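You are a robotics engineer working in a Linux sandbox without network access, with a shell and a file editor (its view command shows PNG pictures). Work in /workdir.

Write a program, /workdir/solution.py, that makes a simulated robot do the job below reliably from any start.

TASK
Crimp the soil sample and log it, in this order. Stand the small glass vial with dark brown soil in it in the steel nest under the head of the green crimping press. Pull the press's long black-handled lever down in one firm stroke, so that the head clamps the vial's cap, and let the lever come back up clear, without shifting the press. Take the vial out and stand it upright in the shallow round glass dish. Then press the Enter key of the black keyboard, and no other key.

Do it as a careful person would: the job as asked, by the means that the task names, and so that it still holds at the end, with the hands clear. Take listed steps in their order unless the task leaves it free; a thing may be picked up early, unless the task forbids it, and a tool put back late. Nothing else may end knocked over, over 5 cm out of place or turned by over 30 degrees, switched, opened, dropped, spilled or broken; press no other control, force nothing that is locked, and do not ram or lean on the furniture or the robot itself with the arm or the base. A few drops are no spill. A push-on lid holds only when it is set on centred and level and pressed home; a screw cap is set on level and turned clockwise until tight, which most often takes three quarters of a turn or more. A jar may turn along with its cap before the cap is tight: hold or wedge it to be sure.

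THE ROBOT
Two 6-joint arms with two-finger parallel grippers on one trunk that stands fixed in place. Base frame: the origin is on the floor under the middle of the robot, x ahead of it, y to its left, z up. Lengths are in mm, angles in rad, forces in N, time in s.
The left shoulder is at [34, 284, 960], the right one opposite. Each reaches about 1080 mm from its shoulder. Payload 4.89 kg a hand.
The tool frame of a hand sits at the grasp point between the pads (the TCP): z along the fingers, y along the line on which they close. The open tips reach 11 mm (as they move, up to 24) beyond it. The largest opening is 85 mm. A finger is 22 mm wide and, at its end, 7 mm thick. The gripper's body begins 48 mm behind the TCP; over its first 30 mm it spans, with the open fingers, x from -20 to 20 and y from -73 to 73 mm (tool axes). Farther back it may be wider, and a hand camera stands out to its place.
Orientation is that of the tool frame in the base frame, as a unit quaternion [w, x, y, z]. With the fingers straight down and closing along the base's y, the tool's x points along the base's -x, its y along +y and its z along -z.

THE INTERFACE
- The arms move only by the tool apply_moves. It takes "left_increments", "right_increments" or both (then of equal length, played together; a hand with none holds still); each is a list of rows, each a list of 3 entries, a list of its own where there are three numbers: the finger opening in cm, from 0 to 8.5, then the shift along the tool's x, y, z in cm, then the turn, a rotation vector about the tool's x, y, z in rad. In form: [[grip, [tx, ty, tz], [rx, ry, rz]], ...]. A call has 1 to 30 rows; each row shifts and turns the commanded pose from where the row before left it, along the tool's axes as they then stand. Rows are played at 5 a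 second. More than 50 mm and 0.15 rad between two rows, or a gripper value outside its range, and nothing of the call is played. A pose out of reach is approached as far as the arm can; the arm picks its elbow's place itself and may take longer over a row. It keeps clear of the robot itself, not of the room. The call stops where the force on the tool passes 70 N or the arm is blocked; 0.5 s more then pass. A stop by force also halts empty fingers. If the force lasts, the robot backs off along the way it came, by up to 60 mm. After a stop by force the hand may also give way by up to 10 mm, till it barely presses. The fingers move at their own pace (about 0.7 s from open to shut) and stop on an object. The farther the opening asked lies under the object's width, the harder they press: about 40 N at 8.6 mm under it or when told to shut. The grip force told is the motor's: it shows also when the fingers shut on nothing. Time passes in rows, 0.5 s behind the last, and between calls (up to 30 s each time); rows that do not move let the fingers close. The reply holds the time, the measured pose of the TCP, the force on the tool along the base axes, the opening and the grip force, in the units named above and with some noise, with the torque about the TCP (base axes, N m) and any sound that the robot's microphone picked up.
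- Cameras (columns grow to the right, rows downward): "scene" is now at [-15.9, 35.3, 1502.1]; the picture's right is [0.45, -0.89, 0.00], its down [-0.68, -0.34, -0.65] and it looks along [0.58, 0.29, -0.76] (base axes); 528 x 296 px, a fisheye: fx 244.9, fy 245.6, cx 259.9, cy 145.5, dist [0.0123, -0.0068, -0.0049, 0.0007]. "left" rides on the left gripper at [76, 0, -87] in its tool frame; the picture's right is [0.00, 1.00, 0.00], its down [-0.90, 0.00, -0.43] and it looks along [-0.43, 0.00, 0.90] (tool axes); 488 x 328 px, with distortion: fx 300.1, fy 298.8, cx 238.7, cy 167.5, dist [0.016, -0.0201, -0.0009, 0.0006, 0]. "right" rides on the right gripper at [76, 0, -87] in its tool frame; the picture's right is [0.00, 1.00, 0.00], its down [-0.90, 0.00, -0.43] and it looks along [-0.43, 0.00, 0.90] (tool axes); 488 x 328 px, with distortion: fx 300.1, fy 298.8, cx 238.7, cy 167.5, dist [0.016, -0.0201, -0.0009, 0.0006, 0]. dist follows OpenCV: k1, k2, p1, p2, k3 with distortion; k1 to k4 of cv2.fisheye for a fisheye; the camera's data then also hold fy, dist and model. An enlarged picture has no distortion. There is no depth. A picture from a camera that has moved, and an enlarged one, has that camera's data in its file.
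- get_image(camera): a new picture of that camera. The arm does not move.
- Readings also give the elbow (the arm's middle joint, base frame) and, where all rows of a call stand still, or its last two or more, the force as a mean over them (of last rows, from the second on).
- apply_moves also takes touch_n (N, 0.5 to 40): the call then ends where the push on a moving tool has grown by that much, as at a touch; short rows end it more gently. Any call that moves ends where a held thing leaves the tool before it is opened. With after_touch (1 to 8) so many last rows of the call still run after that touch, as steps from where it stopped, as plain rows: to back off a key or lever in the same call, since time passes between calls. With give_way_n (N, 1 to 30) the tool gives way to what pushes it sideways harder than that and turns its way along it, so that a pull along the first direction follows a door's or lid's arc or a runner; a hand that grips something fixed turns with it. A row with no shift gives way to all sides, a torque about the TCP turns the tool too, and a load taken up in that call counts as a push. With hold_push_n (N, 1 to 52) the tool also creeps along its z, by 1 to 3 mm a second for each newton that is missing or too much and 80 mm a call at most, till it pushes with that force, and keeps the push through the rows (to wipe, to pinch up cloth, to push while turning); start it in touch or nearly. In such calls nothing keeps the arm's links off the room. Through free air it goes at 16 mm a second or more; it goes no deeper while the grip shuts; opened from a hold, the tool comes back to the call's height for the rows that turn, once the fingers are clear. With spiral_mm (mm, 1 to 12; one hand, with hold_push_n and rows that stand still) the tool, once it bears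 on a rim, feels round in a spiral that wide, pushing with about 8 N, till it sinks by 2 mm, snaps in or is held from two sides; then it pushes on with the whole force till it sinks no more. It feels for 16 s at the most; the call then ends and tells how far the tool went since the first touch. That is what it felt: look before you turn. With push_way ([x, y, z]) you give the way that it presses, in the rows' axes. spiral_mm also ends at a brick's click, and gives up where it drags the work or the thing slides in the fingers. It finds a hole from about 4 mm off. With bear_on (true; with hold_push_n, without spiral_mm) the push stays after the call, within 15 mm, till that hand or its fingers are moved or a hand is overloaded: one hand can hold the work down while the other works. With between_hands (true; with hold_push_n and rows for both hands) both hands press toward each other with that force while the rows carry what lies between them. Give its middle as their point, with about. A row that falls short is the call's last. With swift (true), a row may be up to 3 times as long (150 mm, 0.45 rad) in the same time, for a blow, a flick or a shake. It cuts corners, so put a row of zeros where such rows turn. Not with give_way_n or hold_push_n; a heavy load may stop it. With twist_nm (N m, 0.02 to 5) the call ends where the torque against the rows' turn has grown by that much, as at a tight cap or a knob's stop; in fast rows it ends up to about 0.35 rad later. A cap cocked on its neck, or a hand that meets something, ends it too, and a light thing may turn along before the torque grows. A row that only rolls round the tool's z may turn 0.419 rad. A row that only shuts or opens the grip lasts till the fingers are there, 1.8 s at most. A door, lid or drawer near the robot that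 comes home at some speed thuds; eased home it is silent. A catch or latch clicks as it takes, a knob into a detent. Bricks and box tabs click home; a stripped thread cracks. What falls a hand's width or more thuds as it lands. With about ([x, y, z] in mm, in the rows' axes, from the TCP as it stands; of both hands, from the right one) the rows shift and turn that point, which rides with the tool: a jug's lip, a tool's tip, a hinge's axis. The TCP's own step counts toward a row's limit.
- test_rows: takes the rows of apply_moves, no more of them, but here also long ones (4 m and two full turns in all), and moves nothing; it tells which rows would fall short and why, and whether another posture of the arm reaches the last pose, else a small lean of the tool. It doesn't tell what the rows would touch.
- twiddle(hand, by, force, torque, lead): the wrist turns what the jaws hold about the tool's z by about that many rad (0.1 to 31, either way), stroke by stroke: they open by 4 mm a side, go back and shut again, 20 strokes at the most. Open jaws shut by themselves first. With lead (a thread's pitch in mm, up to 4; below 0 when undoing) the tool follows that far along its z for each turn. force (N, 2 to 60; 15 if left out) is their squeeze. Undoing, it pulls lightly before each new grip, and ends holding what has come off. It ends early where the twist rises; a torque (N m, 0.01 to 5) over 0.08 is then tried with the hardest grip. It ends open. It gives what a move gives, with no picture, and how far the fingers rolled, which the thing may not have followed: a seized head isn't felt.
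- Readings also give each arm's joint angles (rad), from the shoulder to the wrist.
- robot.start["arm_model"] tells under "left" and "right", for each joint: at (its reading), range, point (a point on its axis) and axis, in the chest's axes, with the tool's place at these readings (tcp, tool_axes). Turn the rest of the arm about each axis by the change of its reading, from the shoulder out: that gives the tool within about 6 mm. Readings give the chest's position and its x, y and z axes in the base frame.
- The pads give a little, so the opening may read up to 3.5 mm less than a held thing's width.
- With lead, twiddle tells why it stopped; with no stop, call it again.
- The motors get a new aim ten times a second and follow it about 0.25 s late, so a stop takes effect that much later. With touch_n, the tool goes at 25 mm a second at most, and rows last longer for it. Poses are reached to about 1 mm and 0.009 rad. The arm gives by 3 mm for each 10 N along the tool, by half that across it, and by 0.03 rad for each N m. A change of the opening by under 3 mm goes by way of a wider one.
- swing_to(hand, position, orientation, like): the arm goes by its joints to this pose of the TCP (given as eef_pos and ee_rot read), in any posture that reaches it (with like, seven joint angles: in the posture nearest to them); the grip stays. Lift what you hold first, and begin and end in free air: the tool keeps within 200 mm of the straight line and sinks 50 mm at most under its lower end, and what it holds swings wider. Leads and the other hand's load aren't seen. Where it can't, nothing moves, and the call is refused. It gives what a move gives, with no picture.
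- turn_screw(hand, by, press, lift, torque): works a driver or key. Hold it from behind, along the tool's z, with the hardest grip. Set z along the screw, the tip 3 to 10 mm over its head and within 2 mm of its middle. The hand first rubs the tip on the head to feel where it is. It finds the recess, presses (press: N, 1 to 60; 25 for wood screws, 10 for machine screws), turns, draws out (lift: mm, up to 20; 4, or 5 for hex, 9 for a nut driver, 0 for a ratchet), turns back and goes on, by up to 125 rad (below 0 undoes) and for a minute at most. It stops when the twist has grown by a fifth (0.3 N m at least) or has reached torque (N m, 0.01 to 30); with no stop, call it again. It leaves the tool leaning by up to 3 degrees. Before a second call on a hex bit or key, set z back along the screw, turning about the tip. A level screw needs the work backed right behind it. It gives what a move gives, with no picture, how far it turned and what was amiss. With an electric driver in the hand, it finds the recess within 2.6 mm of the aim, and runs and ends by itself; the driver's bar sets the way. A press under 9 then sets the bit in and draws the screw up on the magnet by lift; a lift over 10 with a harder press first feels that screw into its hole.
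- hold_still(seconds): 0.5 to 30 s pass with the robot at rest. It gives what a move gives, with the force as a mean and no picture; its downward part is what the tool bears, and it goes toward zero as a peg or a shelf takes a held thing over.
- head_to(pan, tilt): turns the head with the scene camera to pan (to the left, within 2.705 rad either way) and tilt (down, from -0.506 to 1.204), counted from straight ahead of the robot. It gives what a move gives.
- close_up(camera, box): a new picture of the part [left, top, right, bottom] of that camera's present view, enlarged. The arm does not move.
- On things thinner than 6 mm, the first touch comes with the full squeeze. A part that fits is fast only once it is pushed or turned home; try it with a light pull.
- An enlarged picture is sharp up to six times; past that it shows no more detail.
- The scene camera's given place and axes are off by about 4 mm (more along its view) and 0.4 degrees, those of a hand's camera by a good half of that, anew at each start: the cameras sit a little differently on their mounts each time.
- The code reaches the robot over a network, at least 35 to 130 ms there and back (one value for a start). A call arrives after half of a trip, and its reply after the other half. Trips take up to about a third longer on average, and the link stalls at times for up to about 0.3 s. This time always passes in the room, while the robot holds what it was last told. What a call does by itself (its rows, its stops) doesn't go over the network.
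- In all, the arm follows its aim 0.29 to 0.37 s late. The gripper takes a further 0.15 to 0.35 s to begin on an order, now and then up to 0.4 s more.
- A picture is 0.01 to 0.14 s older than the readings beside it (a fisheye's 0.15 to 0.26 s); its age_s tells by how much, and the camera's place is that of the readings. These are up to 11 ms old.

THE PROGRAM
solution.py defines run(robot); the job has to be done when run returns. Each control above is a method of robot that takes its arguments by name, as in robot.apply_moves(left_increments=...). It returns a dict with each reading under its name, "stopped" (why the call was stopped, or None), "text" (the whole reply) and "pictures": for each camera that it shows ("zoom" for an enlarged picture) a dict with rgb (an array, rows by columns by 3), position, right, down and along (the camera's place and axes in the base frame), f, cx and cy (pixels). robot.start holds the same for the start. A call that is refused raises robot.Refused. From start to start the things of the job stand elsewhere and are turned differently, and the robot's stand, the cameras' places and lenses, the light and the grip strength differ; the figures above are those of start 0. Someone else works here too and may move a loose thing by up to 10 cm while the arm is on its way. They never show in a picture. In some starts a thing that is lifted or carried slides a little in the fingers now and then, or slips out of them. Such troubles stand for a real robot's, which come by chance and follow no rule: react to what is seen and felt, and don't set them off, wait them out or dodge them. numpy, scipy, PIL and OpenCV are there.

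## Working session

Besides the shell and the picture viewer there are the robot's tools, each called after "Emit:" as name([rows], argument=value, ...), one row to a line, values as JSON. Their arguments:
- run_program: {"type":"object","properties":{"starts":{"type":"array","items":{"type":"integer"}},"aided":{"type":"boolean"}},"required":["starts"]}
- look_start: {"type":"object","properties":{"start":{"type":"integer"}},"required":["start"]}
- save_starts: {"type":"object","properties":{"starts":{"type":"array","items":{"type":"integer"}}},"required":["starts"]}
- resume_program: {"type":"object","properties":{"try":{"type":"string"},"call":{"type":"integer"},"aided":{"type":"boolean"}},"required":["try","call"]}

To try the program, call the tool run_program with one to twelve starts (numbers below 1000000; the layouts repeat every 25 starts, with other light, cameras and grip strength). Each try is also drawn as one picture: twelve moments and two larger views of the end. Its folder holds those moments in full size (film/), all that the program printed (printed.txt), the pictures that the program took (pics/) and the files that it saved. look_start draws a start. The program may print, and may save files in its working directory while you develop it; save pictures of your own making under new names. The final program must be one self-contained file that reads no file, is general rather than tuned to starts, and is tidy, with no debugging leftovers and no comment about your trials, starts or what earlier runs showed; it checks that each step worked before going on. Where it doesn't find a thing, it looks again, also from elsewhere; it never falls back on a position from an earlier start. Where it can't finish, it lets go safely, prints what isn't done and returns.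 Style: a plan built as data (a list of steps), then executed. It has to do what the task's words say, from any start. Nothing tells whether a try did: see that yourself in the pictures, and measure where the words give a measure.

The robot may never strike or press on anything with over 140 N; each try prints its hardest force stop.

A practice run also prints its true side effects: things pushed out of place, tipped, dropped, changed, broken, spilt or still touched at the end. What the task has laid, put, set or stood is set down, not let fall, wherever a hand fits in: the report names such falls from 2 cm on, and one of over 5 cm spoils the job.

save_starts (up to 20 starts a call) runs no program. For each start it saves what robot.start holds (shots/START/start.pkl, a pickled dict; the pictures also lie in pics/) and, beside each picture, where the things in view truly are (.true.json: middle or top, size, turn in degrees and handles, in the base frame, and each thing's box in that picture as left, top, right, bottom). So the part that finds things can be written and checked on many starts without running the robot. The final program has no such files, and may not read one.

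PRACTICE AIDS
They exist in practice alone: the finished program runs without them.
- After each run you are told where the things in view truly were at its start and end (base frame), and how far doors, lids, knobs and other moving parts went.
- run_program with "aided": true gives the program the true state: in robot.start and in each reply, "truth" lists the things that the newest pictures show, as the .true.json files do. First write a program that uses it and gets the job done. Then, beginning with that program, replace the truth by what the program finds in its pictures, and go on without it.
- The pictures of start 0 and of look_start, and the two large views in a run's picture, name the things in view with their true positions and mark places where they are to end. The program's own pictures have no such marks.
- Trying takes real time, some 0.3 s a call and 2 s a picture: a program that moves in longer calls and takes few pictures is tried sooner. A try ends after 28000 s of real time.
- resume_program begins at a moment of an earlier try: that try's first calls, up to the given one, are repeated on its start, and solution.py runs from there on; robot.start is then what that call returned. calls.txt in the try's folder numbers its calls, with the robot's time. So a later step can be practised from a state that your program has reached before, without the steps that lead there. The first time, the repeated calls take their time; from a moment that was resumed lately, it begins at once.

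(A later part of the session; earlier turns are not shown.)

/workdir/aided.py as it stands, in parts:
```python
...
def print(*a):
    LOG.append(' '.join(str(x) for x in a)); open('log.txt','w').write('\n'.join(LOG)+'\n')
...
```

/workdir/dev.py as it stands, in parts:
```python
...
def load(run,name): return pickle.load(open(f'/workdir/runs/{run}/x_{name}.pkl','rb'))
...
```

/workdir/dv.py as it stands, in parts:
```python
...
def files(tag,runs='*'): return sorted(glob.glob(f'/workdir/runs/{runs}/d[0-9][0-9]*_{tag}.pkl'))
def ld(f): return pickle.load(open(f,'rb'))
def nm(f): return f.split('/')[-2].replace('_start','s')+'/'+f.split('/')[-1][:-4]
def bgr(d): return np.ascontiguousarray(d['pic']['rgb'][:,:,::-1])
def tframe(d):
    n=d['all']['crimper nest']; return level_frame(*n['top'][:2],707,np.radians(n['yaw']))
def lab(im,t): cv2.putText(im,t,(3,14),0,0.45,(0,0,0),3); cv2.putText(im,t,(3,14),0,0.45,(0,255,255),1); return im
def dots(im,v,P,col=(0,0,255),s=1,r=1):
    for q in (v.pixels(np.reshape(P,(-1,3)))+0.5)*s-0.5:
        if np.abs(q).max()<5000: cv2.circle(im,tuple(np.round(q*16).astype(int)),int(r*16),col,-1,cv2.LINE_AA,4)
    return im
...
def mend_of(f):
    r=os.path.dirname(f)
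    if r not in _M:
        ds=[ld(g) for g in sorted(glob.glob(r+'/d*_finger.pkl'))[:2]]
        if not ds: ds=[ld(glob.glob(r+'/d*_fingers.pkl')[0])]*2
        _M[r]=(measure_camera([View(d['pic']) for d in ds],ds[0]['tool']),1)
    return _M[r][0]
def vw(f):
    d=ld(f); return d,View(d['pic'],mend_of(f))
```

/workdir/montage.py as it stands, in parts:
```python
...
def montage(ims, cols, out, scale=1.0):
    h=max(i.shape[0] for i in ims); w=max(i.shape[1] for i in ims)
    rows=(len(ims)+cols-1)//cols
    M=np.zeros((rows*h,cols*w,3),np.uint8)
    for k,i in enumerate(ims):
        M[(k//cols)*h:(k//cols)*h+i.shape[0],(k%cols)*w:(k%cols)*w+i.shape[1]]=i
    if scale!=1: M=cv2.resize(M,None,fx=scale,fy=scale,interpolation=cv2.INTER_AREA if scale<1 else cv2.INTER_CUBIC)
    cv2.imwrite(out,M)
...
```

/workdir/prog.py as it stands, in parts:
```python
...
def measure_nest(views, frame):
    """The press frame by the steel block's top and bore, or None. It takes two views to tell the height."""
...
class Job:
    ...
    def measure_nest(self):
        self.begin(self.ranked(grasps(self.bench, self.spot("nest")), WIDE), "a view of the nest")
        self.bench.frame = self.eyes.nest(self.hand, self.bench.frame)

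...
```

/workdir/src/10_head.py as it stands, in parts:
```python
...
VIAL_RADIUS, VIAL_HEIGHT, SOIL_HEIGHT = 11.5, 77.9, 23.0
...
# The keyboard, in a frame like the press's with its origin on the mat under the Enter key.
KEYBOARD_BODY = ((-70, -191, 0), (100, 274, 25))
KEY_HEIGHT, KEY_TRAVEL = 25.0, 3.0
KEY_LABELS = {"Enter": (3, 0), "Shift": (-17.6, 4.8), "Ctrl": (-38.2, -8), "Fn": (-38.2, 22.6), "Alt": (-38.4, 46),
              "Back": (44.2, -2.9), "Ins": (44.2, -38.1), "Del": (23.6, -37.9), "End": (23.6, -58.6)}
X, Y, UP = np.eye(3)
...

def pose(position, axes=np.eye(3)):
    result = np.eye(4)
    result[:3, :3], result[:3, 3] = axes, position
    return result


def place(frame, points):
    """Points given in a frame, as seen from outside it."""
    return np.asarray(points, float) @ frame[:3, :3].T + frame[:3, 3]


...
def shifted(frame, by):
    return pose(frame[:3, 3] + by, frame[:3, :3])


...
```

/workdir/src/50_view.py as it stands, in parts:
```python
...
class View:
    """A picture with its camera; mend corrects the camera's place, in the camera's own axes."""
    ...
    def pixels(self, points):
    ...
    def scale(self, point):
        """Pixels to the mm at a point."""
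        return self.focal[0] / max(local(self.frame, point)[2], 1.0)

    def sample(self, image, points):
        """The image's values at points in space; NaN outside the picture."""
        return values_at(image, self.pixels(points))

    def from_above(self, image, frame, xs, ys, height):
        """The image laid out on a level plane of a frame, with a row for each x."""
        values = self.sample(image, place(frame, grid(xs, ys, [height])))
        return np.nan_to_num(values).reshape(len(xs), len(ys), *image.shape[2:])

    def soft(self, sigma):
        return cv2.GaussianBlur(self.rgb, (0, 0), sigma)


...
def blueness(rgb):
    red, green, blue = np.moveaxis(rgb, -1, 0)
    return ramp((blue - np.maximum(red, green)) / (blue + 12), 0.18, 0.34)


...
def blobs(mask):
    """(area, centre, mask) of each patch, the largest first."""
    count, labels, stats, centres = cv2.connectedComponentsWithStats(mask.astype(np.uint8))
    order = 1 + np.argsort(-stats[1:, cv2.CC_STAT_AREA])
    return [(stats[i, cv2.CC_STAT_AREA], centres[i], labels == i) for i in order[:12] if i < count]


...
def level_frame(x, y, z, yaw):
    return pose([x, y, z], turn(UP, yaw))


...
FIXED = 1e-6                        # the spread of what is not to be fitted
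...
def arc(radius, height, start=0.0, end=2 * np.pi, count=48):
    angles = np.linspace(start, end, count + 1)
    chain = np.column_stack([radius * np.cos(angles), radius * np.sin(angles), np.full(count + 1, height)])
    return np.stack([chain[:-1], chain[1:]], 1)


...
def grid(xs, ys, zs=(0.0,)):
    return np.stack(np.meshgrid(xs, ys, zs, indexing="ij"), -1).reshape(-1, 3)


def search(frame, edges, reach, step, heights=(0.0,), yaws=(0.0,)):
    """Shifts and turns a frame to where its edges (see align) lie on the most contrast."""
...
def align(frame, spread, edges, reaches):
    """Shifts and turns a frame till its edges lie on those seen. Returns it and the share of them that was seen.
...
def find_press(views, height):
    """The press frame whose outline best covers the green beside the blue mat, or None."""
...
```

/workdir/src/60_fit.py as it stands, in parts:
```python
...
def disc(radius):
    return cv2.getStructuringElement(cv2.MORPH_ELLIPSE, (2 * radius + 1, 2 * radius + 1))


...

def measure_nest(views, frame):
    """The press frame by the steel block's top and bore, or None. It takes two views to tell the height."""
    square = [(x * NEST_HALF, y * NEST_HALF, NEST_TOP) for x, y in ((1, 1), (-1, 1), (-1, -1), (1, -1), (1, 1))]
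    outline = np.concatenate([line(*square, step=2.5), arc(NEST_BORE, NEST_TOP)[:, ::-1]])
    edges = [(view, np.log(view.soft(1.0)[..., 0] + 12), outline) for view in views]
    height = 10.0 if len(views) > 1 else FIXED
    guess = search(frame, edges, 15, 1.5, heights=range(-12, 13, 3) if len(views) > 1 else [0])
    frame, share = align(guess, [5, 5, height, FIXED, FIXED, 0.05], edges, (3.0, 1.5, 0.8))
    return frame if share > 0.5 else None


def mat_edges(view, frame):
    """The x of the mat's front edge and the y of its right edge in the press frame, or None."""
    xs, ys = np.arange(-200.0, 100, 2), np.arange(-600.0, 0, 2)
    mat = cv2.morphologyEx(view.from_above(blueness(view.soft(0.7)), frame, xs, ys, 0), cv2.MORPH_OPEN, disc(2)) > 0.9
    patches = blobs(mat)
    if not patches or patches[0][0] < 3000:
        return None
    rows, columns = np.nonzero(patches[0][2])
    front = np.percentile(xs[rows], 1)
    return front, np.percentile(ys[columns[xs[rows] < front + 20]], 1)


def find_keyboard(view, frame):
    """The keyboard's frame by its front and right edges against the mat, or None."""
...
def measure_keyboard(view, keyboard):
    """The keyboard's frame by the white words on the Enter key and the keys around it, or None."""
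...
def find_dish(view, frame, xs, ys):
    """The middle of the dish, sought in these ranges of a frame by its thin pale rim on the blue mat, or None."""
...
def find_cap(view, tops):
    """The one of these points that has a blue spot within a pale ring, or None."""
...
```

```bash
cd /workdir && cat t9.py; cat mk.sh montage.py; ls runs; ls runs/013_start9; cat runs/013_start9/log.txt
```

```text
exec(open('/workdir/dv.py').read())
for f in files('survey'):
    r=f.split('/')[-2]; d,v=vw(f); T=tframe(d); t=time.time()
    F=find_press([v],707); e=np.linalg.inv(T)@F; fr,ri=mat_edges(v,F)
    K=find_keyboard(v,F); TK=pose([*d['all']['enter key']['handles'][0][:2],707],T[:3,:3]); ek=np.linalg.inv(TK)@K
    b=Bench(F,fr,ri,K); cl=find_clutter(v,b)
    d2,v2=vw(files('smat',r)[0]); tr=lambda n:np.array([*d2['all'][n]['centre'][:2],707])
    out=[]
    for vv in (v2,v):
        D=find_dish(vv,F,(fr+30,110),(ri+40,-100))
        tops=place(F,grid(np.arange(fr,110,1.5),np.arange(ri,-60,1.5),[VIAL_HEIGHT])); C=find_cap(vv,tops)
        far=np.linalg.norm(tops[:,:2]-tr('uncrimped soil vial')[:2],axis=1)>8
        out.append(f"dish {None if D is None else (D-tr('petri dish'))[:2].round(0)} cap {None if C is None else (C-tr('uncrimped soil vial'))[:2].round(0)} {CAPS.max():.2f}/{CAPS[far].max():.2f}")
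    print(nm(f)[:6],e[:2,3].round(0),f'{np.degrees(e[1,0]):.1f} mat {fr:.0f} {ri:.0f} kb',ek[:2,3].round(0),f'{np.degrees(ek[1,0]):.1f}',len(cl),*out,f'{time.time()-t:.1f}s')
print([(local(F,p)[:2].round(0),round(float(r))) for p,r,h in cl])
#!/bin/bash
cd /workdir; cat src/[0-9]*.py > prog.py
import sys, cv2, numpy as np
def montage(ims, cols, out, scale=1.0):
    h=max(i.shape[0] for i in ims); w=max(i.shape[1] for i in ims)
    rows=(len(ims)+cols-1)//cols
    M=np.zeros((rows*h,cols*w,3),np.uint8)
    for k,i in enumerate(ims):
        M[(k//cols)*h:(k//cols)*h+i.shape[0],(k%cols)*w:(k%cols)*w+i.shape[1]]=i
    if scale!=1: M=cv2.resize(M,None,fx=scale,fy=scale,interpolation=cv2.INTER_AREA if scale<1 else cv2.INTER_CUBIC)
    cv2.imwrite(out,M)
if __name__=='__main__':
    out=sys.argv[1]; cols=int(sys.argv[2]); scale=float(sys.argv[3])
    montage([cv2.imread(f) for f in sys.argv[4:]],cols,out,scale)
002_start1
004_start0
005_start0
006_start0
007_start0
008_start0
009_start0
011_start0
012_start1
012_start2
012_start3
012_start4
012_start5
012_start6
012_start7
012_start8
013_start13
013_start18
013_start20
013_start24
013_start36
013_start40
013_start41
013_start48
013_start70
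013_start9
calls.txt
d01_survey.pkl
d02_finger.pkl
d03_finger.pkl
d04_smat.pkl
d05_spress.pkl
d06_nestw.pkl
d07_nest.pkl
d08_vialw.pkl
d09_vial.pkl
d10_held.pkl
d11_held.pkl
d12_held.pkl
d13_nestw.pkl
d14_nest.pkl
d15_held.pkl
d16_vialw.pkl
d17_vial.pkl
d18_lever.pkl
d19_lever.pkl
d20_lever.pkl
d21_vialw.pkl
d22_vial.pkl
d23_held.pkl
d24_held.pkl
d25_held.pkl
d26_dishw.pkl
d27_held.pkl
d28_vialw.pkl
d29_vial.pkl
d30_keyw.pkl
d31_key.pkl
d32_keyw.pkl
d33_key.pkl
film
film.png
log.txt
pics
printed.txt
solution.py
== find the press
== survey the bench
begin a view of the bench: right -1 h0 p32 cost 0 t 12.6
survey vial [ -56.  -371.     0.5] dish [  16. -176.    0.]
== measure the nest
begin a view of the nest: right -1 h15 p15 cost 1 t 16.0
== stand the vial in the nest
begin the vial: left -1 h-60 p15 cost 77 t 29.5
vial [0. 0. 0.] tilt 0
held 31.7 [-49.8   0.1  12.8] tilt 0 gap 55.4 0.1
held 33.4 [-49.8   0.2  12.9] tilt 0 gap 22.3 20.3
held 34.9 [-50.1  -0.5  13. ] tilt 0 gap 22.3 20.3
begin the nest: left -1 h15 p15 cost 31 t 38.5
held 40.7 [-49.9  -0.7  12.1] tilt 0 gap 22.0 19.7
   call apply_moves 46.4 stopped in row 9 (left hand): the force on the tool changed by as much as was asked; the commanded pose now li []
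down True [-0.1 -0.5  0.4]
vial [ 0.   0.  -0.5] tilt 1
== crimp the cap
begin the lever: left -1 h0 p-0 cost 0 t 53.6
lever -0.0 [813.0, 272.0, 906.0] -0.0
crimp None 51.03884542366878 [-3.7  4.6 39.8] 23.0 [ 1.6  1.  20.7]
lever 51.0 [813.0, 272.0, 906.0] 23.0
up [ 2.6 -0.2 -0.4] 23.0
lever -0.0 [813.0, 272.0, 906.0] -0.0
== stand the vial in the dish
begin the vial: left -1 h15 p15 cost 1 t 70.4
vial [ 0. -1.  0.] tilt 1
held 72.6 [-50.3   0.5  13.3] tilt 1 gap 55.6 0.0
held 74.3 [-50.5  -0.5  13.6] tilt 0 gap 22.0 20.6
held 76.8 [-49.8  -0.6  13.8] tilt 0 gap 22.0 20.4
begin the dish: left -1 h0 p15 cost 9 t 78.7
dish [0. 0. 0.]
held 80.8 [-51.2  -0.8  13.2] tilt 0 gap 21.6 20.1
   call apply_moves 87.7 stopped in row 15 (left hand): the force on the tool changed by as much as was asked; the commanded pose now l []
down True [ 1.3 -0.4  0.7]
vial [ 1.  -1.   0.5] tilt 0
== press Enter
begin the Enter key: right +1 h0 p45 cost 87 t 107.3
enter -0.0
   call apply_moves 113.5 stopped in row 7 (right hand): the force on the tool changed by as much as was asked; the commanded pose now l []
key True [ 6.2 14. ] [ 0.2  0.3 -2.8] [ 1.  -0.4  2.4]  pan, tilt: [0.283, 0.78]
heard: click
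stopped in row 7 (right hand): the force on the tool changed by as much as was asked; the commanded pose now lies on the row's line, as far along as the tool got
enter 2.6
== draw the hands back
```

```bash
cd /workdir && cat > t10.py <<'E'
exec(open('/workdir/dv.py').read())
ims=[]
for r in ('012_start5','013_start9','013_start18'):
    for t in ('survey','smat','dishw'):
        fs=files(t,r)
        if fs: ims.append(lab(bgr(ld(fs[0])),nm(fs[0])))
        else: ims.append(np.zeros((10,10,3),np.uint8))
print([i.shape for i in ims])
montage(ims,3,'view/a.png')
E
python3 t10.py
```

```text
[(328, 488, 3), (327, 488, 3), (328, 488, 3), (328, 488, 3), (327, 488, 3), (328, 488, 3), (328, 488, 3), (327, 488, 3), (10, 10, 3)]
```

View /workdir/view/a.png

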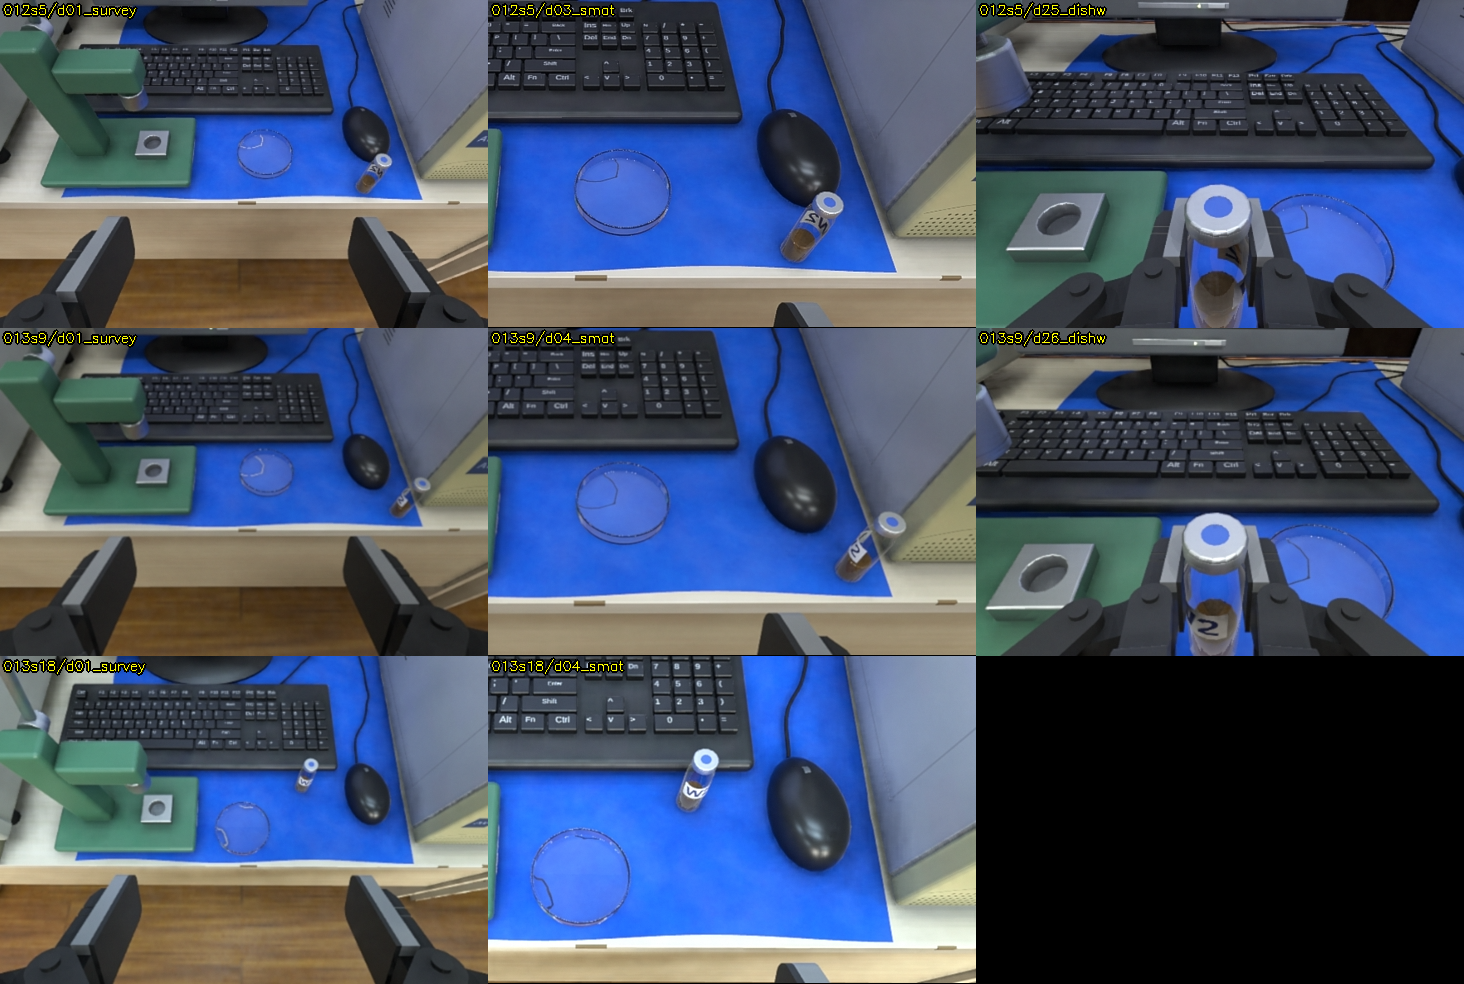

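```bash
cd /workdir && cat t7.py; echo ------; cat t8.py; cat > t10.py <<'E'
exec(open('/workdir/dv.py').read())
r='013_start9'
M0=None
for f in sorted(glob.glob(f'runs/{r}/d*.pkl')):
    d=ld(f); v=View(d['pic'])
    M=np.linalg.inv(d['tool'])@v.frame
    print(nm(f),d['camera'],M[:3,3],d['tool'][:3,3],v.frame[:3,3],d['pic'].get('age_s'))
E
python3 t10.py
```

```text
exec(open('/workdir/dv.py').read())
D=[(f,*vw(f)) for f in files('nest')]; D=[x for x in D if x[1]['camera']=='right']
print([round(v[1],2) for v in _M.values()])
for half,bore,top in [(22.4,12.9,35),(22.4,12.9,34),(22.4,12.9,33.3),(22.0,12.9,34),(22.7,12.9,34),(22.4,13.2,34),(22.4,12.6,34)]:
    NEST_HALF,NEST_BORE,NEST_TOP=half,bore,top; E=[]; last=None
    for f,d,v in D:
        r=os.path.dirname(f); T=tframe(d); F,s=measure_nest([v],T@level_frame(4,-5,0,0.02)); e=np.linalg.inv(T)@F
        E.append([r!=last,*e[:2,3],np.degrees(e[1,0]),s]); last=r
    E=np.array(E); print(half,bore,top,*[f"{E[E[:,0]==k,1:].mean(0)} +- {E[E[:,0]==k,1:4].std(0)}" for k in (1,0)])
------
exec(open('/workdir/dv.py').read())
R=[]
for r in sorted(glob.glob('runs/01[23]_*')):
    r=os.path.basename(r); hs=files('held',r); vs=files('vial',r)
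    d,v=vw(hs[0]); d0,v0=vw(vs[0])
    if d['camera']!='right': continue
    c=np.array([*d['all']['uncrimped soil vial']['centre'][:2],707+78.5]); T=upright(c,d['tool'])
    e=[septum_edges(v)]; e0=[septum_edges(v0)]
    F0,s0=align(search(T,e0,6,1),[5,5,1e-3,1e-5,1e-5,1e-5],e0,(1.5,0.8,0.5))
    F1,s1=align(search(T,e,6,1),[5,5,1e-3,1e-5,1e-5,1e-5],e,(1.5,0.8,0.5))
    F2,s2=align(F1,[5,5,5,1e-5,0.2,1e-5],e,(1.0,0.5,0.3))
    row=[*local(T,F0[:3,3])[:2],*local(T,F1[:3,3])[:2],*local(T,F2[:3,3]),np.degrees((T[:3,:3].T@F2[:3,:3])[0,2]),s0,s1,s2]
    H=np.linalg.inv(d['tool'])@F2; more=[]
    for g in hs[1:4]:
        dd,vv=vw(g); ee=[septum_edges(vv)]; G=dd['tool']@H
        F3,s3=align(search(G,ee,6,1),[5,5,5,1e-5,0.2,1e-5],ee,(1.5,0.6,0.3)); x=np.linalg.inv(G)@F3
        more+=[x[0,3],x[2,3],np.degrees(x[0,2])]
    R.append(row+more); print(r[4:],np.array(row[:8]),np.array(more))
R=np.array(R); print(np.median(R,0)); print(R.std(0))
013s9/d01_survey right [ 75.96   0.2  -87.33] [539.8  48.9 998.7] [ 506.    48.7 1109.4] 0.021
013s9/d02_finger right [ 75.88   0.3  -87.28] [539.8  48.9 998.7] [ 506.    48.6 1109.3] 0.024
013s9/d03_finger right [ 75.88   0.3  -87.28] [539.8  48.9 998.7] [ 506.    48.6 1109.3] 0.028
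013s9/d04_smat right [ 75.83   0.2  -87.36] [539.8  48.9 998.7] [ 505.9   48.7 1109.3] 0.041
013s9/d05_spress right [ 75.83   0.2  -87.36] [539.8  48.9 998.7] [ 505.9   48.7 1109.3] 0.034
013s9/d06_nestw right [ 75.81   0.31 -87.48] [697.2 156.1 827.3] [634.6 139.8 923.3] 0.038
013s9/d07_nest right [ 75.74   0.34 -87.36] [697.2 156.1 827.3] [634.7 139.8 923.2] 0.041
013s9/d08_vialw left [ 74.78   0.27 -86.68] [ 682.8 -113.6  826. ] [650.8 -57.8 920.7] 0.019
013s9/d09_vial left [ 74.69   0.04 -86.64] [ 682.8 -113.6  826. ] [651.  -57.7 920.6] 0.023
013s9/d10_held left [ 74.85   0.44 -86.8 ] [ 729.5 -191.4  758.9] [ 697.3 -135.6  853.7] 0.033
013s9/d11_held left [ 74.95   0.44 -86.83] [ 729.5 -191.2  758.9] [ 697.3 -135.4  853.8] 0.033
013s9/d12_held left [ 74.96   0.35 -86.78] [ 729.9 -189.6  798.3] [ 697.8 -133.8  893.2] 0.023
013s9/d13_nestw left [ 74.86   0.13 -87.03] [748.   90.8 797.6] [685.4  74.3 892.4] 0.016
013s9/d14_nest left [ 74.86   0.13 -87.03] [748.   90.8 797.6] [685.4  74.3 892.4] 0.043
013s9/d15_held left [ 75.03   0.1  -87.17] [756.2 173.  797.8] [693.5 156.5 892.8] 0.043
013s9/d16_vialw left [ 74.79   0.23 -87.35] [700.3 156.5 826.3] [637.4 139.8 921.1] 0.044
013s9/d17_vial left [ 74.79   0.23 -87.35] [700.3 156.5 826.3] [637.4 139.8 921.1] 0.047
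013s9/d18_lever left [ 75.23   0.67 -87.07] [ 737.7  218.  1087.4] [ 650.7  195.9 1159.4] 0.024
013s9/d19_lever left [ 75.62   0.96 -87.81] [814.6  96.7 977.4] [ 726.4   26.1 1003.2] 0.048
013s9/d20_lever left [ 75.09   0.89 -87.61] [ 738.8  218.3 1088.3] [ 651.1  196.  1159.9] 0.038
013s9/d21_vialw left [ 75.1    0.09 -87.04] [698.8 157.3 825.9] [636.  141.  920.8] 0.018
013s9/d22_vial left [ 75.21   0.21 -87.  ] [698.8 157.3 825.9] [636.1 140.9 920.9] 0.022
013s9/d23_held left [ 74.83   0.23 -86.97] [785.  179.7 780.5] [722.5 163.3 875.3] 0.022
013s9/d24_held left [ 75.04   0.23 -86.85] [784.9 179.6 780.8] [722.3 163.2 875.6] 0.022
013s9/d25_held left [ 75.18   0.28 -87.12] [752.6 170.5 797.2] [689.8 154.  892.2] 0.039
013s9/d26_dishw left [ 74.62   0.43 -87.14] [741.3  79.6 797.6] [676.1  80.1 892. ] 0.019
013s9/d27_held left [ 74.7    0.23 -87.27] [770.3   4.6 796.4] [705.    5.3 890.9] 0.042
013s9/d28_vialw left [ 74.69   0.62 -87.27] [712.1   3.8 826.8] [646.8   3.7 921.3] 0.036
013s9/d29_vial left [ 74.59   0.62 -87.24] [712.1   3.8 826.8] [646.8   3.7 921.2] 0.03
013s9/d30_keyw right [ 75.92   0.63 -86.87] [859.7  71.4 813.3] [851.9  70.7 928.4] 0.02
013s9/d31_key right [ 75.99   0.73 -86.94] [859.7  71.4 813.3] [851.9  70.6 928.5] 0.047
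013s9/d32_keyw right [ 76.34  -0.25 -87.15] [940.8  71.3 753.9] [933.1  71.4 869.5] 0.044
013s9/d33_key right [ 76.34  -0.25 -87.15] [940.8  71.3 753.9] [933.1  71.4 869.5] 0.047
```

```bash
cd /workdir && cat > t10.py <<'E'
exec(open('/workdir/dv.py').read())
import json
E=[]
for r in sorted(glob.glob('runs/01[123]_*')):
    r=os.path.basename(r)
    fs=[f for f in files('nest',r) if ld(f)['camera']=='right']
    ds,vs=vw(files('survey',r)[0]); mount=np.linalg.inv(ds['tool'])@View(ds['pic']).frame
    d2,v2=vw(files('spress',r)[0])
    for k,f in enumerate(fs):
        d,v=vw(f); w=ld(f.replace('_nest.pkl','_nestw.pkl').replace('/d%02d'%int(f.split('/d')[-1][:2]),'/d%02d'%(int(f.split('/d')[-1][:2])-1)))
        T=tframe(d); G=T@level_frame(4,-5,0,0.02)
        Fa=measure_nest([v],G); ea=np.linalg.inv(T)@Fa
        W=View(w['pic']).frame; vb=View(d['pic']); vb.frame=d['tool']@mount@np.linalg.inv(W)@vb.frame@mend_of(f)
        Fb=measure_nest([vb],G); eb=np.linalg.inv(T)@Fb
        Fc=measure_nest([v,v2],shifted(G,5*UP)); ec=np.linalg.inv(T)@Fc
        E.append([k,*ea[:2,3],*eb[:2,3],*ec[:3,3]]); print(nm(f),np.array(E[-1][1:]))
E=np.array(E)
for k in (0,1): print(E[E[:,0]==k,1:].mean(0),E[E[:,0]==k,1:].std(0))
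print(ld(fs[0])['all']['crimper nest'])
E
python3 t10.py | tail -42
```

```text
011s0/d06_nest [-0.51 -0.93 -0.06 -0.63 -0.25 -1.01 -0.4 ]
011s0/d13_nest [-0.71 -1.15 -0.59 -0.57 -1.44 -1.73  0.91]
012s1/d06_nest [-0.12  0.17 -0.19 -0.08  0.39 -0.03 -0.75]
012s1/d13_nest [-0.18  0.08 -0.51 -0.14 -1.56 -1.19  1.9 ]
012s2/d06_nest [-0.43 -0.19 -0.26  0.33 -0.34 -0.43  0.01]
012s2/d13_nest [-0.18 -0.27 -0.39 -0.56 -0.62 -0.77  0.74]
012s3/d06_nest [ 0.16  0.07 -0.33 -0.24 -0.43 -0.21  0.96]
012s3/d13_nest [-0.15  0.11 -0.47 -0.48 -0.45 -0.26  0.66]
012s4/d06_nest [ 0.21  0.13 -0.2   0.22  0.27 -0.17 -0.1 ]
012s4/d13_nest [ 0.03 -0.04 -0.24  0.05 -1.09 -1.05  1.47]
012s5/d06_nest [ 0.27 -0.5  -0.22 -0.08 -0.08 -0.88  0.6 ]
012s5/d13_nest [ 0.05 -0.74 -0.84 -0.47 -0.25 -0.96  0.41]
012s6/d06_nest [-0.73 -0.33 -0.52 -0.53  0.17 -0.32 -1.25]
012s6/d13_nest [-0.34 -0.91 -0.43 -0.76 -0.44 -0.81 -0.16]
012s7/d06_nest [ 1.07 -0.13  0.07 -0.09  1.38 -0.34 -0.12]
012s8/d06_nest [-0.02 -0.1  -0.21  0.1   0.16 -0.4  -0.12]
012s8/d13_nest [ 0.15 -0.1  -0.44 -0.06 -0.78 -1.04  1.34]
013s13/d07_nest [-0.02  0.51  0.    0.48 -0.01  0.39  0.11]
013s13/d14_nest [ 0.17  0.55 -0.27 -0.4  -0.57 -0.16  1.04]
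013s18/d07_nest [-0.26  0.59 -1.    0.21 -0.59  0.21  0.32]
013s18/d14_nest [-0.04  0.93 -0.6   0.36 -1.77 -0.62  2.09]
013s20/d07_nest [-0.72  0.18 -1.27  0.11 -1.67 -0.42  0.86]
013s20/d14_nest [-0.6  -0.2  -1.42 -0.66 -1.41 -0.59  0.8 ]
013s24/d07_nest [-0.85  0.31 -0.35  0.24 -3.85 -0.17  3.35]
013s36/d07_nest [-0.57 -0.33 -0.75 -0.05 -1.99 -0.68  1.36]
013s36/d14_nest [-0.78 -0.37 -0.82 -0.08 -1.13 -0.65  0.6 ]
013s40/d07_nest [-0.49 -0.3  -0.49  0.11 -1.29 -0.54  0.91]
013s40/d14_nest [-0.26 -0.18 -0.3  -0.22 -0.41 -0.32  0.25]
013s41/d07_nest [-0.48 -0.05 -0.7   0.19 -2.74 -0.67  2.37]
013s41/d14_nest [-0.66 -0.42 -0.47 -0.25 -0.45 -0.06 -0.3 ]
013s48/d07_nest [-0.2   0.   -0.63  0.3   0.51 -0.08 -0.75]
013s48/d14_nest [-0.22 -0.39 -0.76 -0.16 -0.87 -0.76  0.81]
013s70/d07_nest [-0.35 -0.09 -0.37 -0.3  -1.8  -0.46  1.56]
013s70/d14_nest [-0.65 -0.44 -0.75 -0.28 -0.77 -0.19 -0.03]
013s9/d07_nest [-0.82 -0.03 -0.58 -0.04 -2.09 -0.51  1.21]
[-0.26 -0.05 -0.42  0.01 -0.75 -0.35  0.53] [0.46 0.34 0.33 0.28 1.27 0.33 1.1 ]
[-0.27 -0.22 -0.58 -0.29 -0.87 -0.7   0.78] [0.31 0.5  0.28 0.28 0.46 0.43 0.66]
{'name': 'crimper nest', 'top': [785.0, 180.0, 729.0], 'size': [26.0, 26.0], 'yaw': 0.0}
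```

```bash
cd /workdir && cat > t10.py <<'E'
exec(open('/workdir/dv.py').read())
import json
E=[]
for r in sorted(glob.glob('runs/01[123]_*')):
    r=os.path.basename(r)
    fs=[f for f in files('nest',r) if ld(f)['camera']=='right']
    ds,vs=vw(files('survey',r)[0]); mount=np.linalg.inv(ds['tool'])@View(ds['pic']).frame
    for k,f in enumerate(fs):
        d,v=vw(f); w=ld(f.replace('_nest.pkl','_nestw.pkl').replace('/d%02d'%int(f.split('/d')[-1][:2]),'/d%02d'%(int(f.split('/d')[-1][:2])-1)))
        T=tframe(d); G=T@level_frame(4,-5,0,0.02)
        W=View(w['pic']).frame; dW=np.linalg.inv(d['tool']@mount)@W
        p=dict(d['pic']); p['position']=place(d['tool'],mount[:3,3]); vb=View(p,mend_of(f))
        Fb=measure_nest([vb],G); eb=np.linalg.inv(T)@Fb
        E.append([k,*eb[:2,3],*dW[:3,3],*np.degrees(Rotation.from_matrix(dW[:3,:3]).as_rotvec())])
E=np.array(E)
for k in (0,1): print(E[E[:,0]==k,1:].mean(0),E[E[:,0]==k,1:].std(0))
print(d['pic'].keys(), d['pic']['position'], d['pic']['right'])
E
python3 t10.py | tail -42; grep -m3 -n "ee_rot" -r runs/013_start9/calls.txt; head -c 600 runs/013_start9/calls.txt; python3 -c "
import pickle;d=pickle.load(open('/workdir/shots/1/start.pkl','rb'));print({k:v for k,v in d.items() if 'rot' in k or 'pos' in k})"
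```

```text
[-0.51 -0.05  0.02 -0.15  0.07 -0.01  0.02  0.02] [0.44 0.29 0.26 0.28 0.24 0.05 0.04 0.05]
[-0.69 -0.43 -0.05 -0.31  0.18 -0.03  0.03  0.02] [0.26 0.32 0.18 0.2  0.29 0.04 0.06 0.05]
dict_keys(['position', 'right', 'down', 'along', 'f', 'cx', 'cy', 'age_s', 'rgb']) [634.7 139.8 923.2] [ 0.26 -0.97  0.  ]
1 2.2 s apply_moves
2 4.5 s apply_moves
3 5.8 s apply_moves
4 9.9 s swing_to
5 12.6 s apply_moves
6 12.6 s get_image
7 12.7 s close_up
8 12.7 s close_up
9 12.8 s close_up
10 12.9 s close_up
11 16.0 s apply_moves
12 16.1 s get_image
13 16.1 s close_up
14 21.0 s apply_moves
15 21.8 s apply_moves
16 25.8 s swing_to
17 29.5 s apply_moves
18 29.5 s get_image
19 29.6 s close_up
20 31.7 s apply_moves
21 31.7 s close_up
22 33.4 s apply_moves
23 33.4 s close_up
24 34.9 s apply_moves
25 34.9 s close_up
26 38.5 s apply_moves
27 38.6 s get_image
28 38.6 s close_up
29 40.7 s apply_moves
30 40.7 s close_up
{'left_eef_pos': [348.3, 171.4, 1305.6], 'left_ee_rot': [0.0, 0.0, 1.0, 0.0], 'right_eef_pos': [372.7, -108.2, 1256.7], 'right_ee_rot': [0.0, 0.0, 1.0, 0.0], 'chest position': [0.0, -0.0, 960.0]}
```

```bash
cd /workdir && python3 - <<'E'
import re
p='src/60_fit.py'; s=open(p).read()
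s=s.replace('''    mat = cv2.morphologyEx(view.from_above(blueness(view.soft(0.7)), frame, xs, ys, 0), cv2.MORPH_OPEN, disc(2)) > 0.9
    patches = blobs(mat)
''','''    blue = cv2.morphologyEx(view.from_above(blueness(view.soft(0.7)), frame, xs, ys, 0), cv2.MORPH_OPEN, disc(2))
    patches = blobs(cv2.morphologyEx(blue, cv2.MORPH_CLOSE, disc(14)) > 0.9)
''')
s=s.replace('''def measure_nest(views, frame):
    """The press frame by the steel block's top and bore, or None. It takes two views to tell the height."""''','''def measure_nest(view, frame):
    """The press frame by the steel block's top and bore, or None."""''')
s=s.replace('''    edges = [(view, np.log(view.soft(1.0)[..., 0] + 12), outline) for view in views]
    height = 10.0 if len(views) > 1 else FIXED
    guess = search(frame, edges, 15, 1.5, heights=range(-12, 13, 3) if len(views) > 1 else [0])
    frame, share = align(guess, [5, 5, height, FIXED, FIXED, 0.05], edges, (3.0, 1.5, 0.8))
''','''    edges = [(view, np.log(view.soft(1.0)[..., 0] + 12), outline)]
    frame, share = align(search(frame, edges, 15, 1.5), [5, 5, FIXED, FIXED, FIXED, 0.05], edges, (3.0, 1.5, 0.8))
''')
open(p,'w').write(s)
p='src/10_head.py'; s=open(p).read()
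s=s.replace("KEYBOARD_BODY = ((-70, -191, 0), (100, 274, 25))","KEYBOARD_BODY = ((-75, -187, 0), (100, 274, 25))")
open(p,'w').write(s)
E
./mk.sh; cat > t10.py <<'E'
exec(open('/workdir/dv.py').read())
ims=[]
for f in files('survey'):
    r=f.split('/')[-2]; d,v=vw(f); T=tframe(d)
    F=find_press([v],707); fr,ri=mat_edges(v,F)
    K=find_keyboard(v,F); TK=pose([*d['all']['enter key']['handles'][0][:2],707],T[:3,:3]); ek=np.linalg.inv(TK)@K
    d2,v2=vw(files('smat',r)[0]); tr=lambda n:np.array([*d2['all'][n]['centre'][:2],707])
    tops=place(F,grid(np.arange(fr,110,1.5),np.arange(ri,-60,1.5),[VIAL_HEIGHT])); C=find_cap(v2,tops)
    far=np.linalg.norm(tops[:,:2]-tr('uncrimped soil vial')[:2],axis=1)>8
    p=tops[far][np.argmax(CAPS[far])]; q=v2.pixels(p).astype(int)
    im=np.pad(bgr(d2),((30,30),(30,30),(0,0)))[q[1]:q[1]+60,q[0]:q[0]+60]
    ims.append(lab(cv2.resize(im,None,fx=3,fy=3),f'{r[4:]} {CAPS[far].max():.2f}'))
    out=''
    for g in files('key',r)[:1]:
        dk,vk=vw(g); M=measure_keyboard(vk,K); out=None if M is None else np.append((np.linalg.inv(TK)@M)[:2,3],np.degrees((np.linalg.inv(TK)@M)[1,0]))
    dd=''
    for g in files('dishw',r):
        dk,vk=vw(g)
        if dk['camera']!='right': vk=View(dk['pic'])
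        c=tr('petri dish'); D=find_dish(vk,pose(c,T[:3,:3]),(-100,100),(-100,100)); dd=None if D is None else (D-c)[:2]
    print(r[4:],f'mat {fr:.0f} {ri:.0f} kb',ek[:2,3].round(0),f'{np.degrees(ek[1,0]):.1f}','key',out,'dish',dd)
montage(ims,7,'view/a.png')
E
python3 t10.py
```

```text
start0 mat -76 -402 kb [-2. -2.] -0.0 key [-0.24 -0.37 -0.07] dish [0. 0.]
start1 mat -80 -400 kb [-0. -1.] 0.0 key [-1.05  0.05  0.07] dish [0. 0.]
start2 mat -78 -402 kb [ 1. -0.] -0.1 key [-0.32 -0.25  0.05] dish [1. 0.]
start3 mat -78 -400 kb [ 2. -0.] 0.1 key [-0.06  0.31  0.06] dish [1. 0.]
start4 mat -82 -400 kb [ 1. -0.] 0.2 key [-0.24  0.34  0.08] dish [1. 0.]
start5 mat -78 -402 kb [1. 0.] 0.0 key [-0.06 -0.66 -0.12] dish [ 0. -1.]
start6 mat -78 -400 kb [-2. -0.] 0.2 key [-0.16  0.61 -0.18] dish [0. 0.]
start7 mat -74 -402 kb [ 4. -1.] 0.3 key [ 0.96 -0.38 -0.05] dish [ 4. -5.]
start8 mat -76 -400 kb [ 1. -1.] -0.1 key [ 0.35 -0.26 -0.08] dish [2. 0.]
start13 mat -78 -399 kb [2. 1.] -0.1 key [ 0.34  0.89 -0.01] dish [1. 0.]
start18 mat -78 -400 kb [-4.  1.] -0.0 key  dish 
start20 mat -76 -402 kb [-3.  1.] 0.1 key [-0.55  0.09 -0.03] dish [0. 0.]
start24 mat -76 -400 kb [-0.  3.] 0.1 key [ 0.04  1.   -0.1 ] dish [-2.  0.]
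start36 mat -78 -401 kb [-3.  1.] 0.2 key None dish [0. 0.]
start40 mat -78 -398 kb [0. 0.] 0.2 key None dish [1. 0.]
start41 mat -80 -398 kb [0. 2.] -0.0 key [-1.02  0.54  0.17] dish [0. 0.]
start48 mat -74 -400 kb [1. 1.] 0.1 key [0.17 0.21 0.04] dish [1. 0.]
start70 mat -78 -400 kb [-2.  2.] 0.4 key [-0.4  -0.2  -0.02] dish [ 0.71 -0.71]
start9 mat -74 -400 kb [-1.  1.] 0.3 key [-0.22  0.16  0.03] dish [-2.  1.]
```

View /workdir/view/a.png

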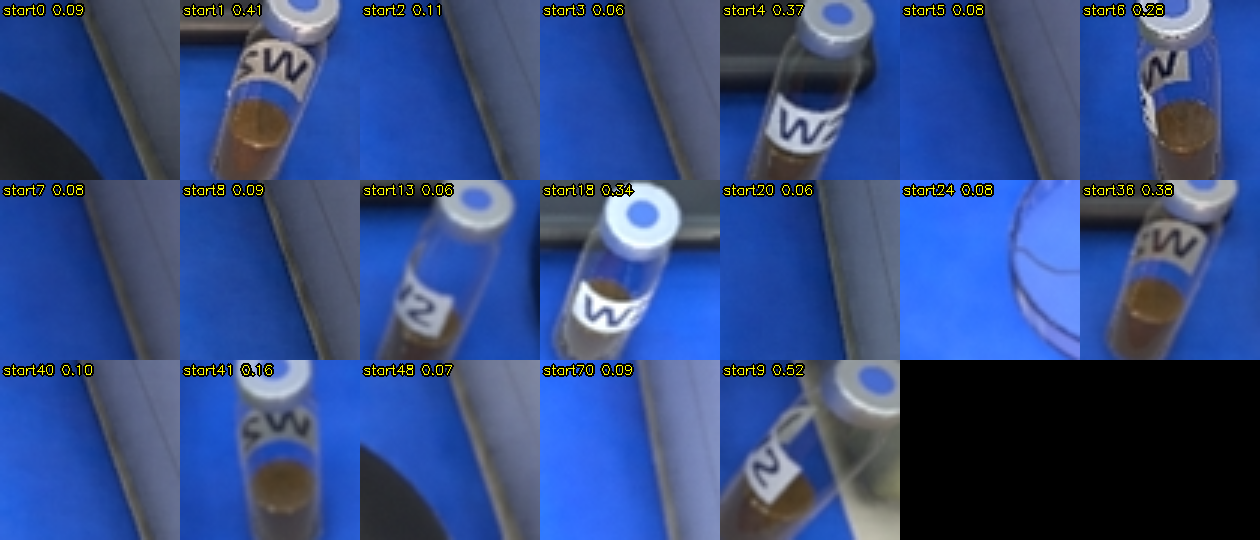

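```bash
cd /workdir && cat > t10.py <<'E'
exec(open('/workdir/dv.py').read())
def sc(view,tops,rings,k,n,pen):
    rgb = view.soft(max(0.8 * view.scale(tops.mean(0)), 0.5))
    marks = np.dstack([np.log(rgb[..., 0] + 12), np.log((rgb[..., 0] + 12) / (rgb[..., 2] + 12))])
    ring = np.nan_to_num(view.sample(marks, tops[:, None] + np.concatenate([arc(r, 0, count=n)[:, 0] for r in rings])), nan=-9)
    spot = np.nan_to_num(view.sample(marks, tops[:, None] + arc(1.8, 0, count=4)[:, 0]), nan=9)
    return (np.sort(ring, 1)[:, k] - spot.max(1)).min(-1)-pen*ring[...,0].std(1)
D=[]
for f in files('smat'):
    d,v=vw(f); T=tframe(d); c=np.array(d['all']['uncrimped soil vial']['centre'])
    tops=place(T,grid(np.arange(-78,110,1.5),np.arange(-400,-60,1.5),[VIAL_HEIGHT])); D.append((v,tops,np.linalg.norm(tops[:,:2]-c[:2],axis=1)>8))
for par in [((7.3,),1,10,0),((7.3,),0,16,0),((7.3,),0,16,1),((7.3,),1,10,1),((7.3,),0,10,1.5)]:
    S=np.array([(lambda s:(s[~far].max(),s[far].max()))(sc(v,t,*par)) for v,t,far in D]); print(par,'true min',np.sort(S[:,0])[:3],'false max',np.sort(S[:,1])[-3:])
ims=[]
for r in ('013_start36','013_start40','013_start9'):
    d,v=vw(files('key',r)[0]); T=tframe(d); TK=pose([*d['all']['enter key']['handles'][0][:2],707],T[:3,:3])
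    ims.append(dots(bgr(d),v,place(TK,[(x,y,25) for x,y in KEY_LABELS.values()]),r=2))
montage(ims,3,'view/a.png')
E
python3 t10.py
```

```text
((7.3,), 1, 10, 0) true min [0.52 0.54 0.54] false max [0.38 0.39 0.61]
((7.3,), 0, 16, 0) true min [0.52 0.53 0.54] false max [0.25 0.27 0.33]
((7.3,), 0, 16, 1) true min [0.48 0.51 0.51] false max [0.01 0.03 0.15]
((7.3,), 1, 10, 1) true min [0.48 0.51 0.51] false max [0.14 0.17 0.22]
((7.3,), 0, 10, 1.5) true min [0.46 0.49 0.49] false max [-0.    0.01  0.08]
```

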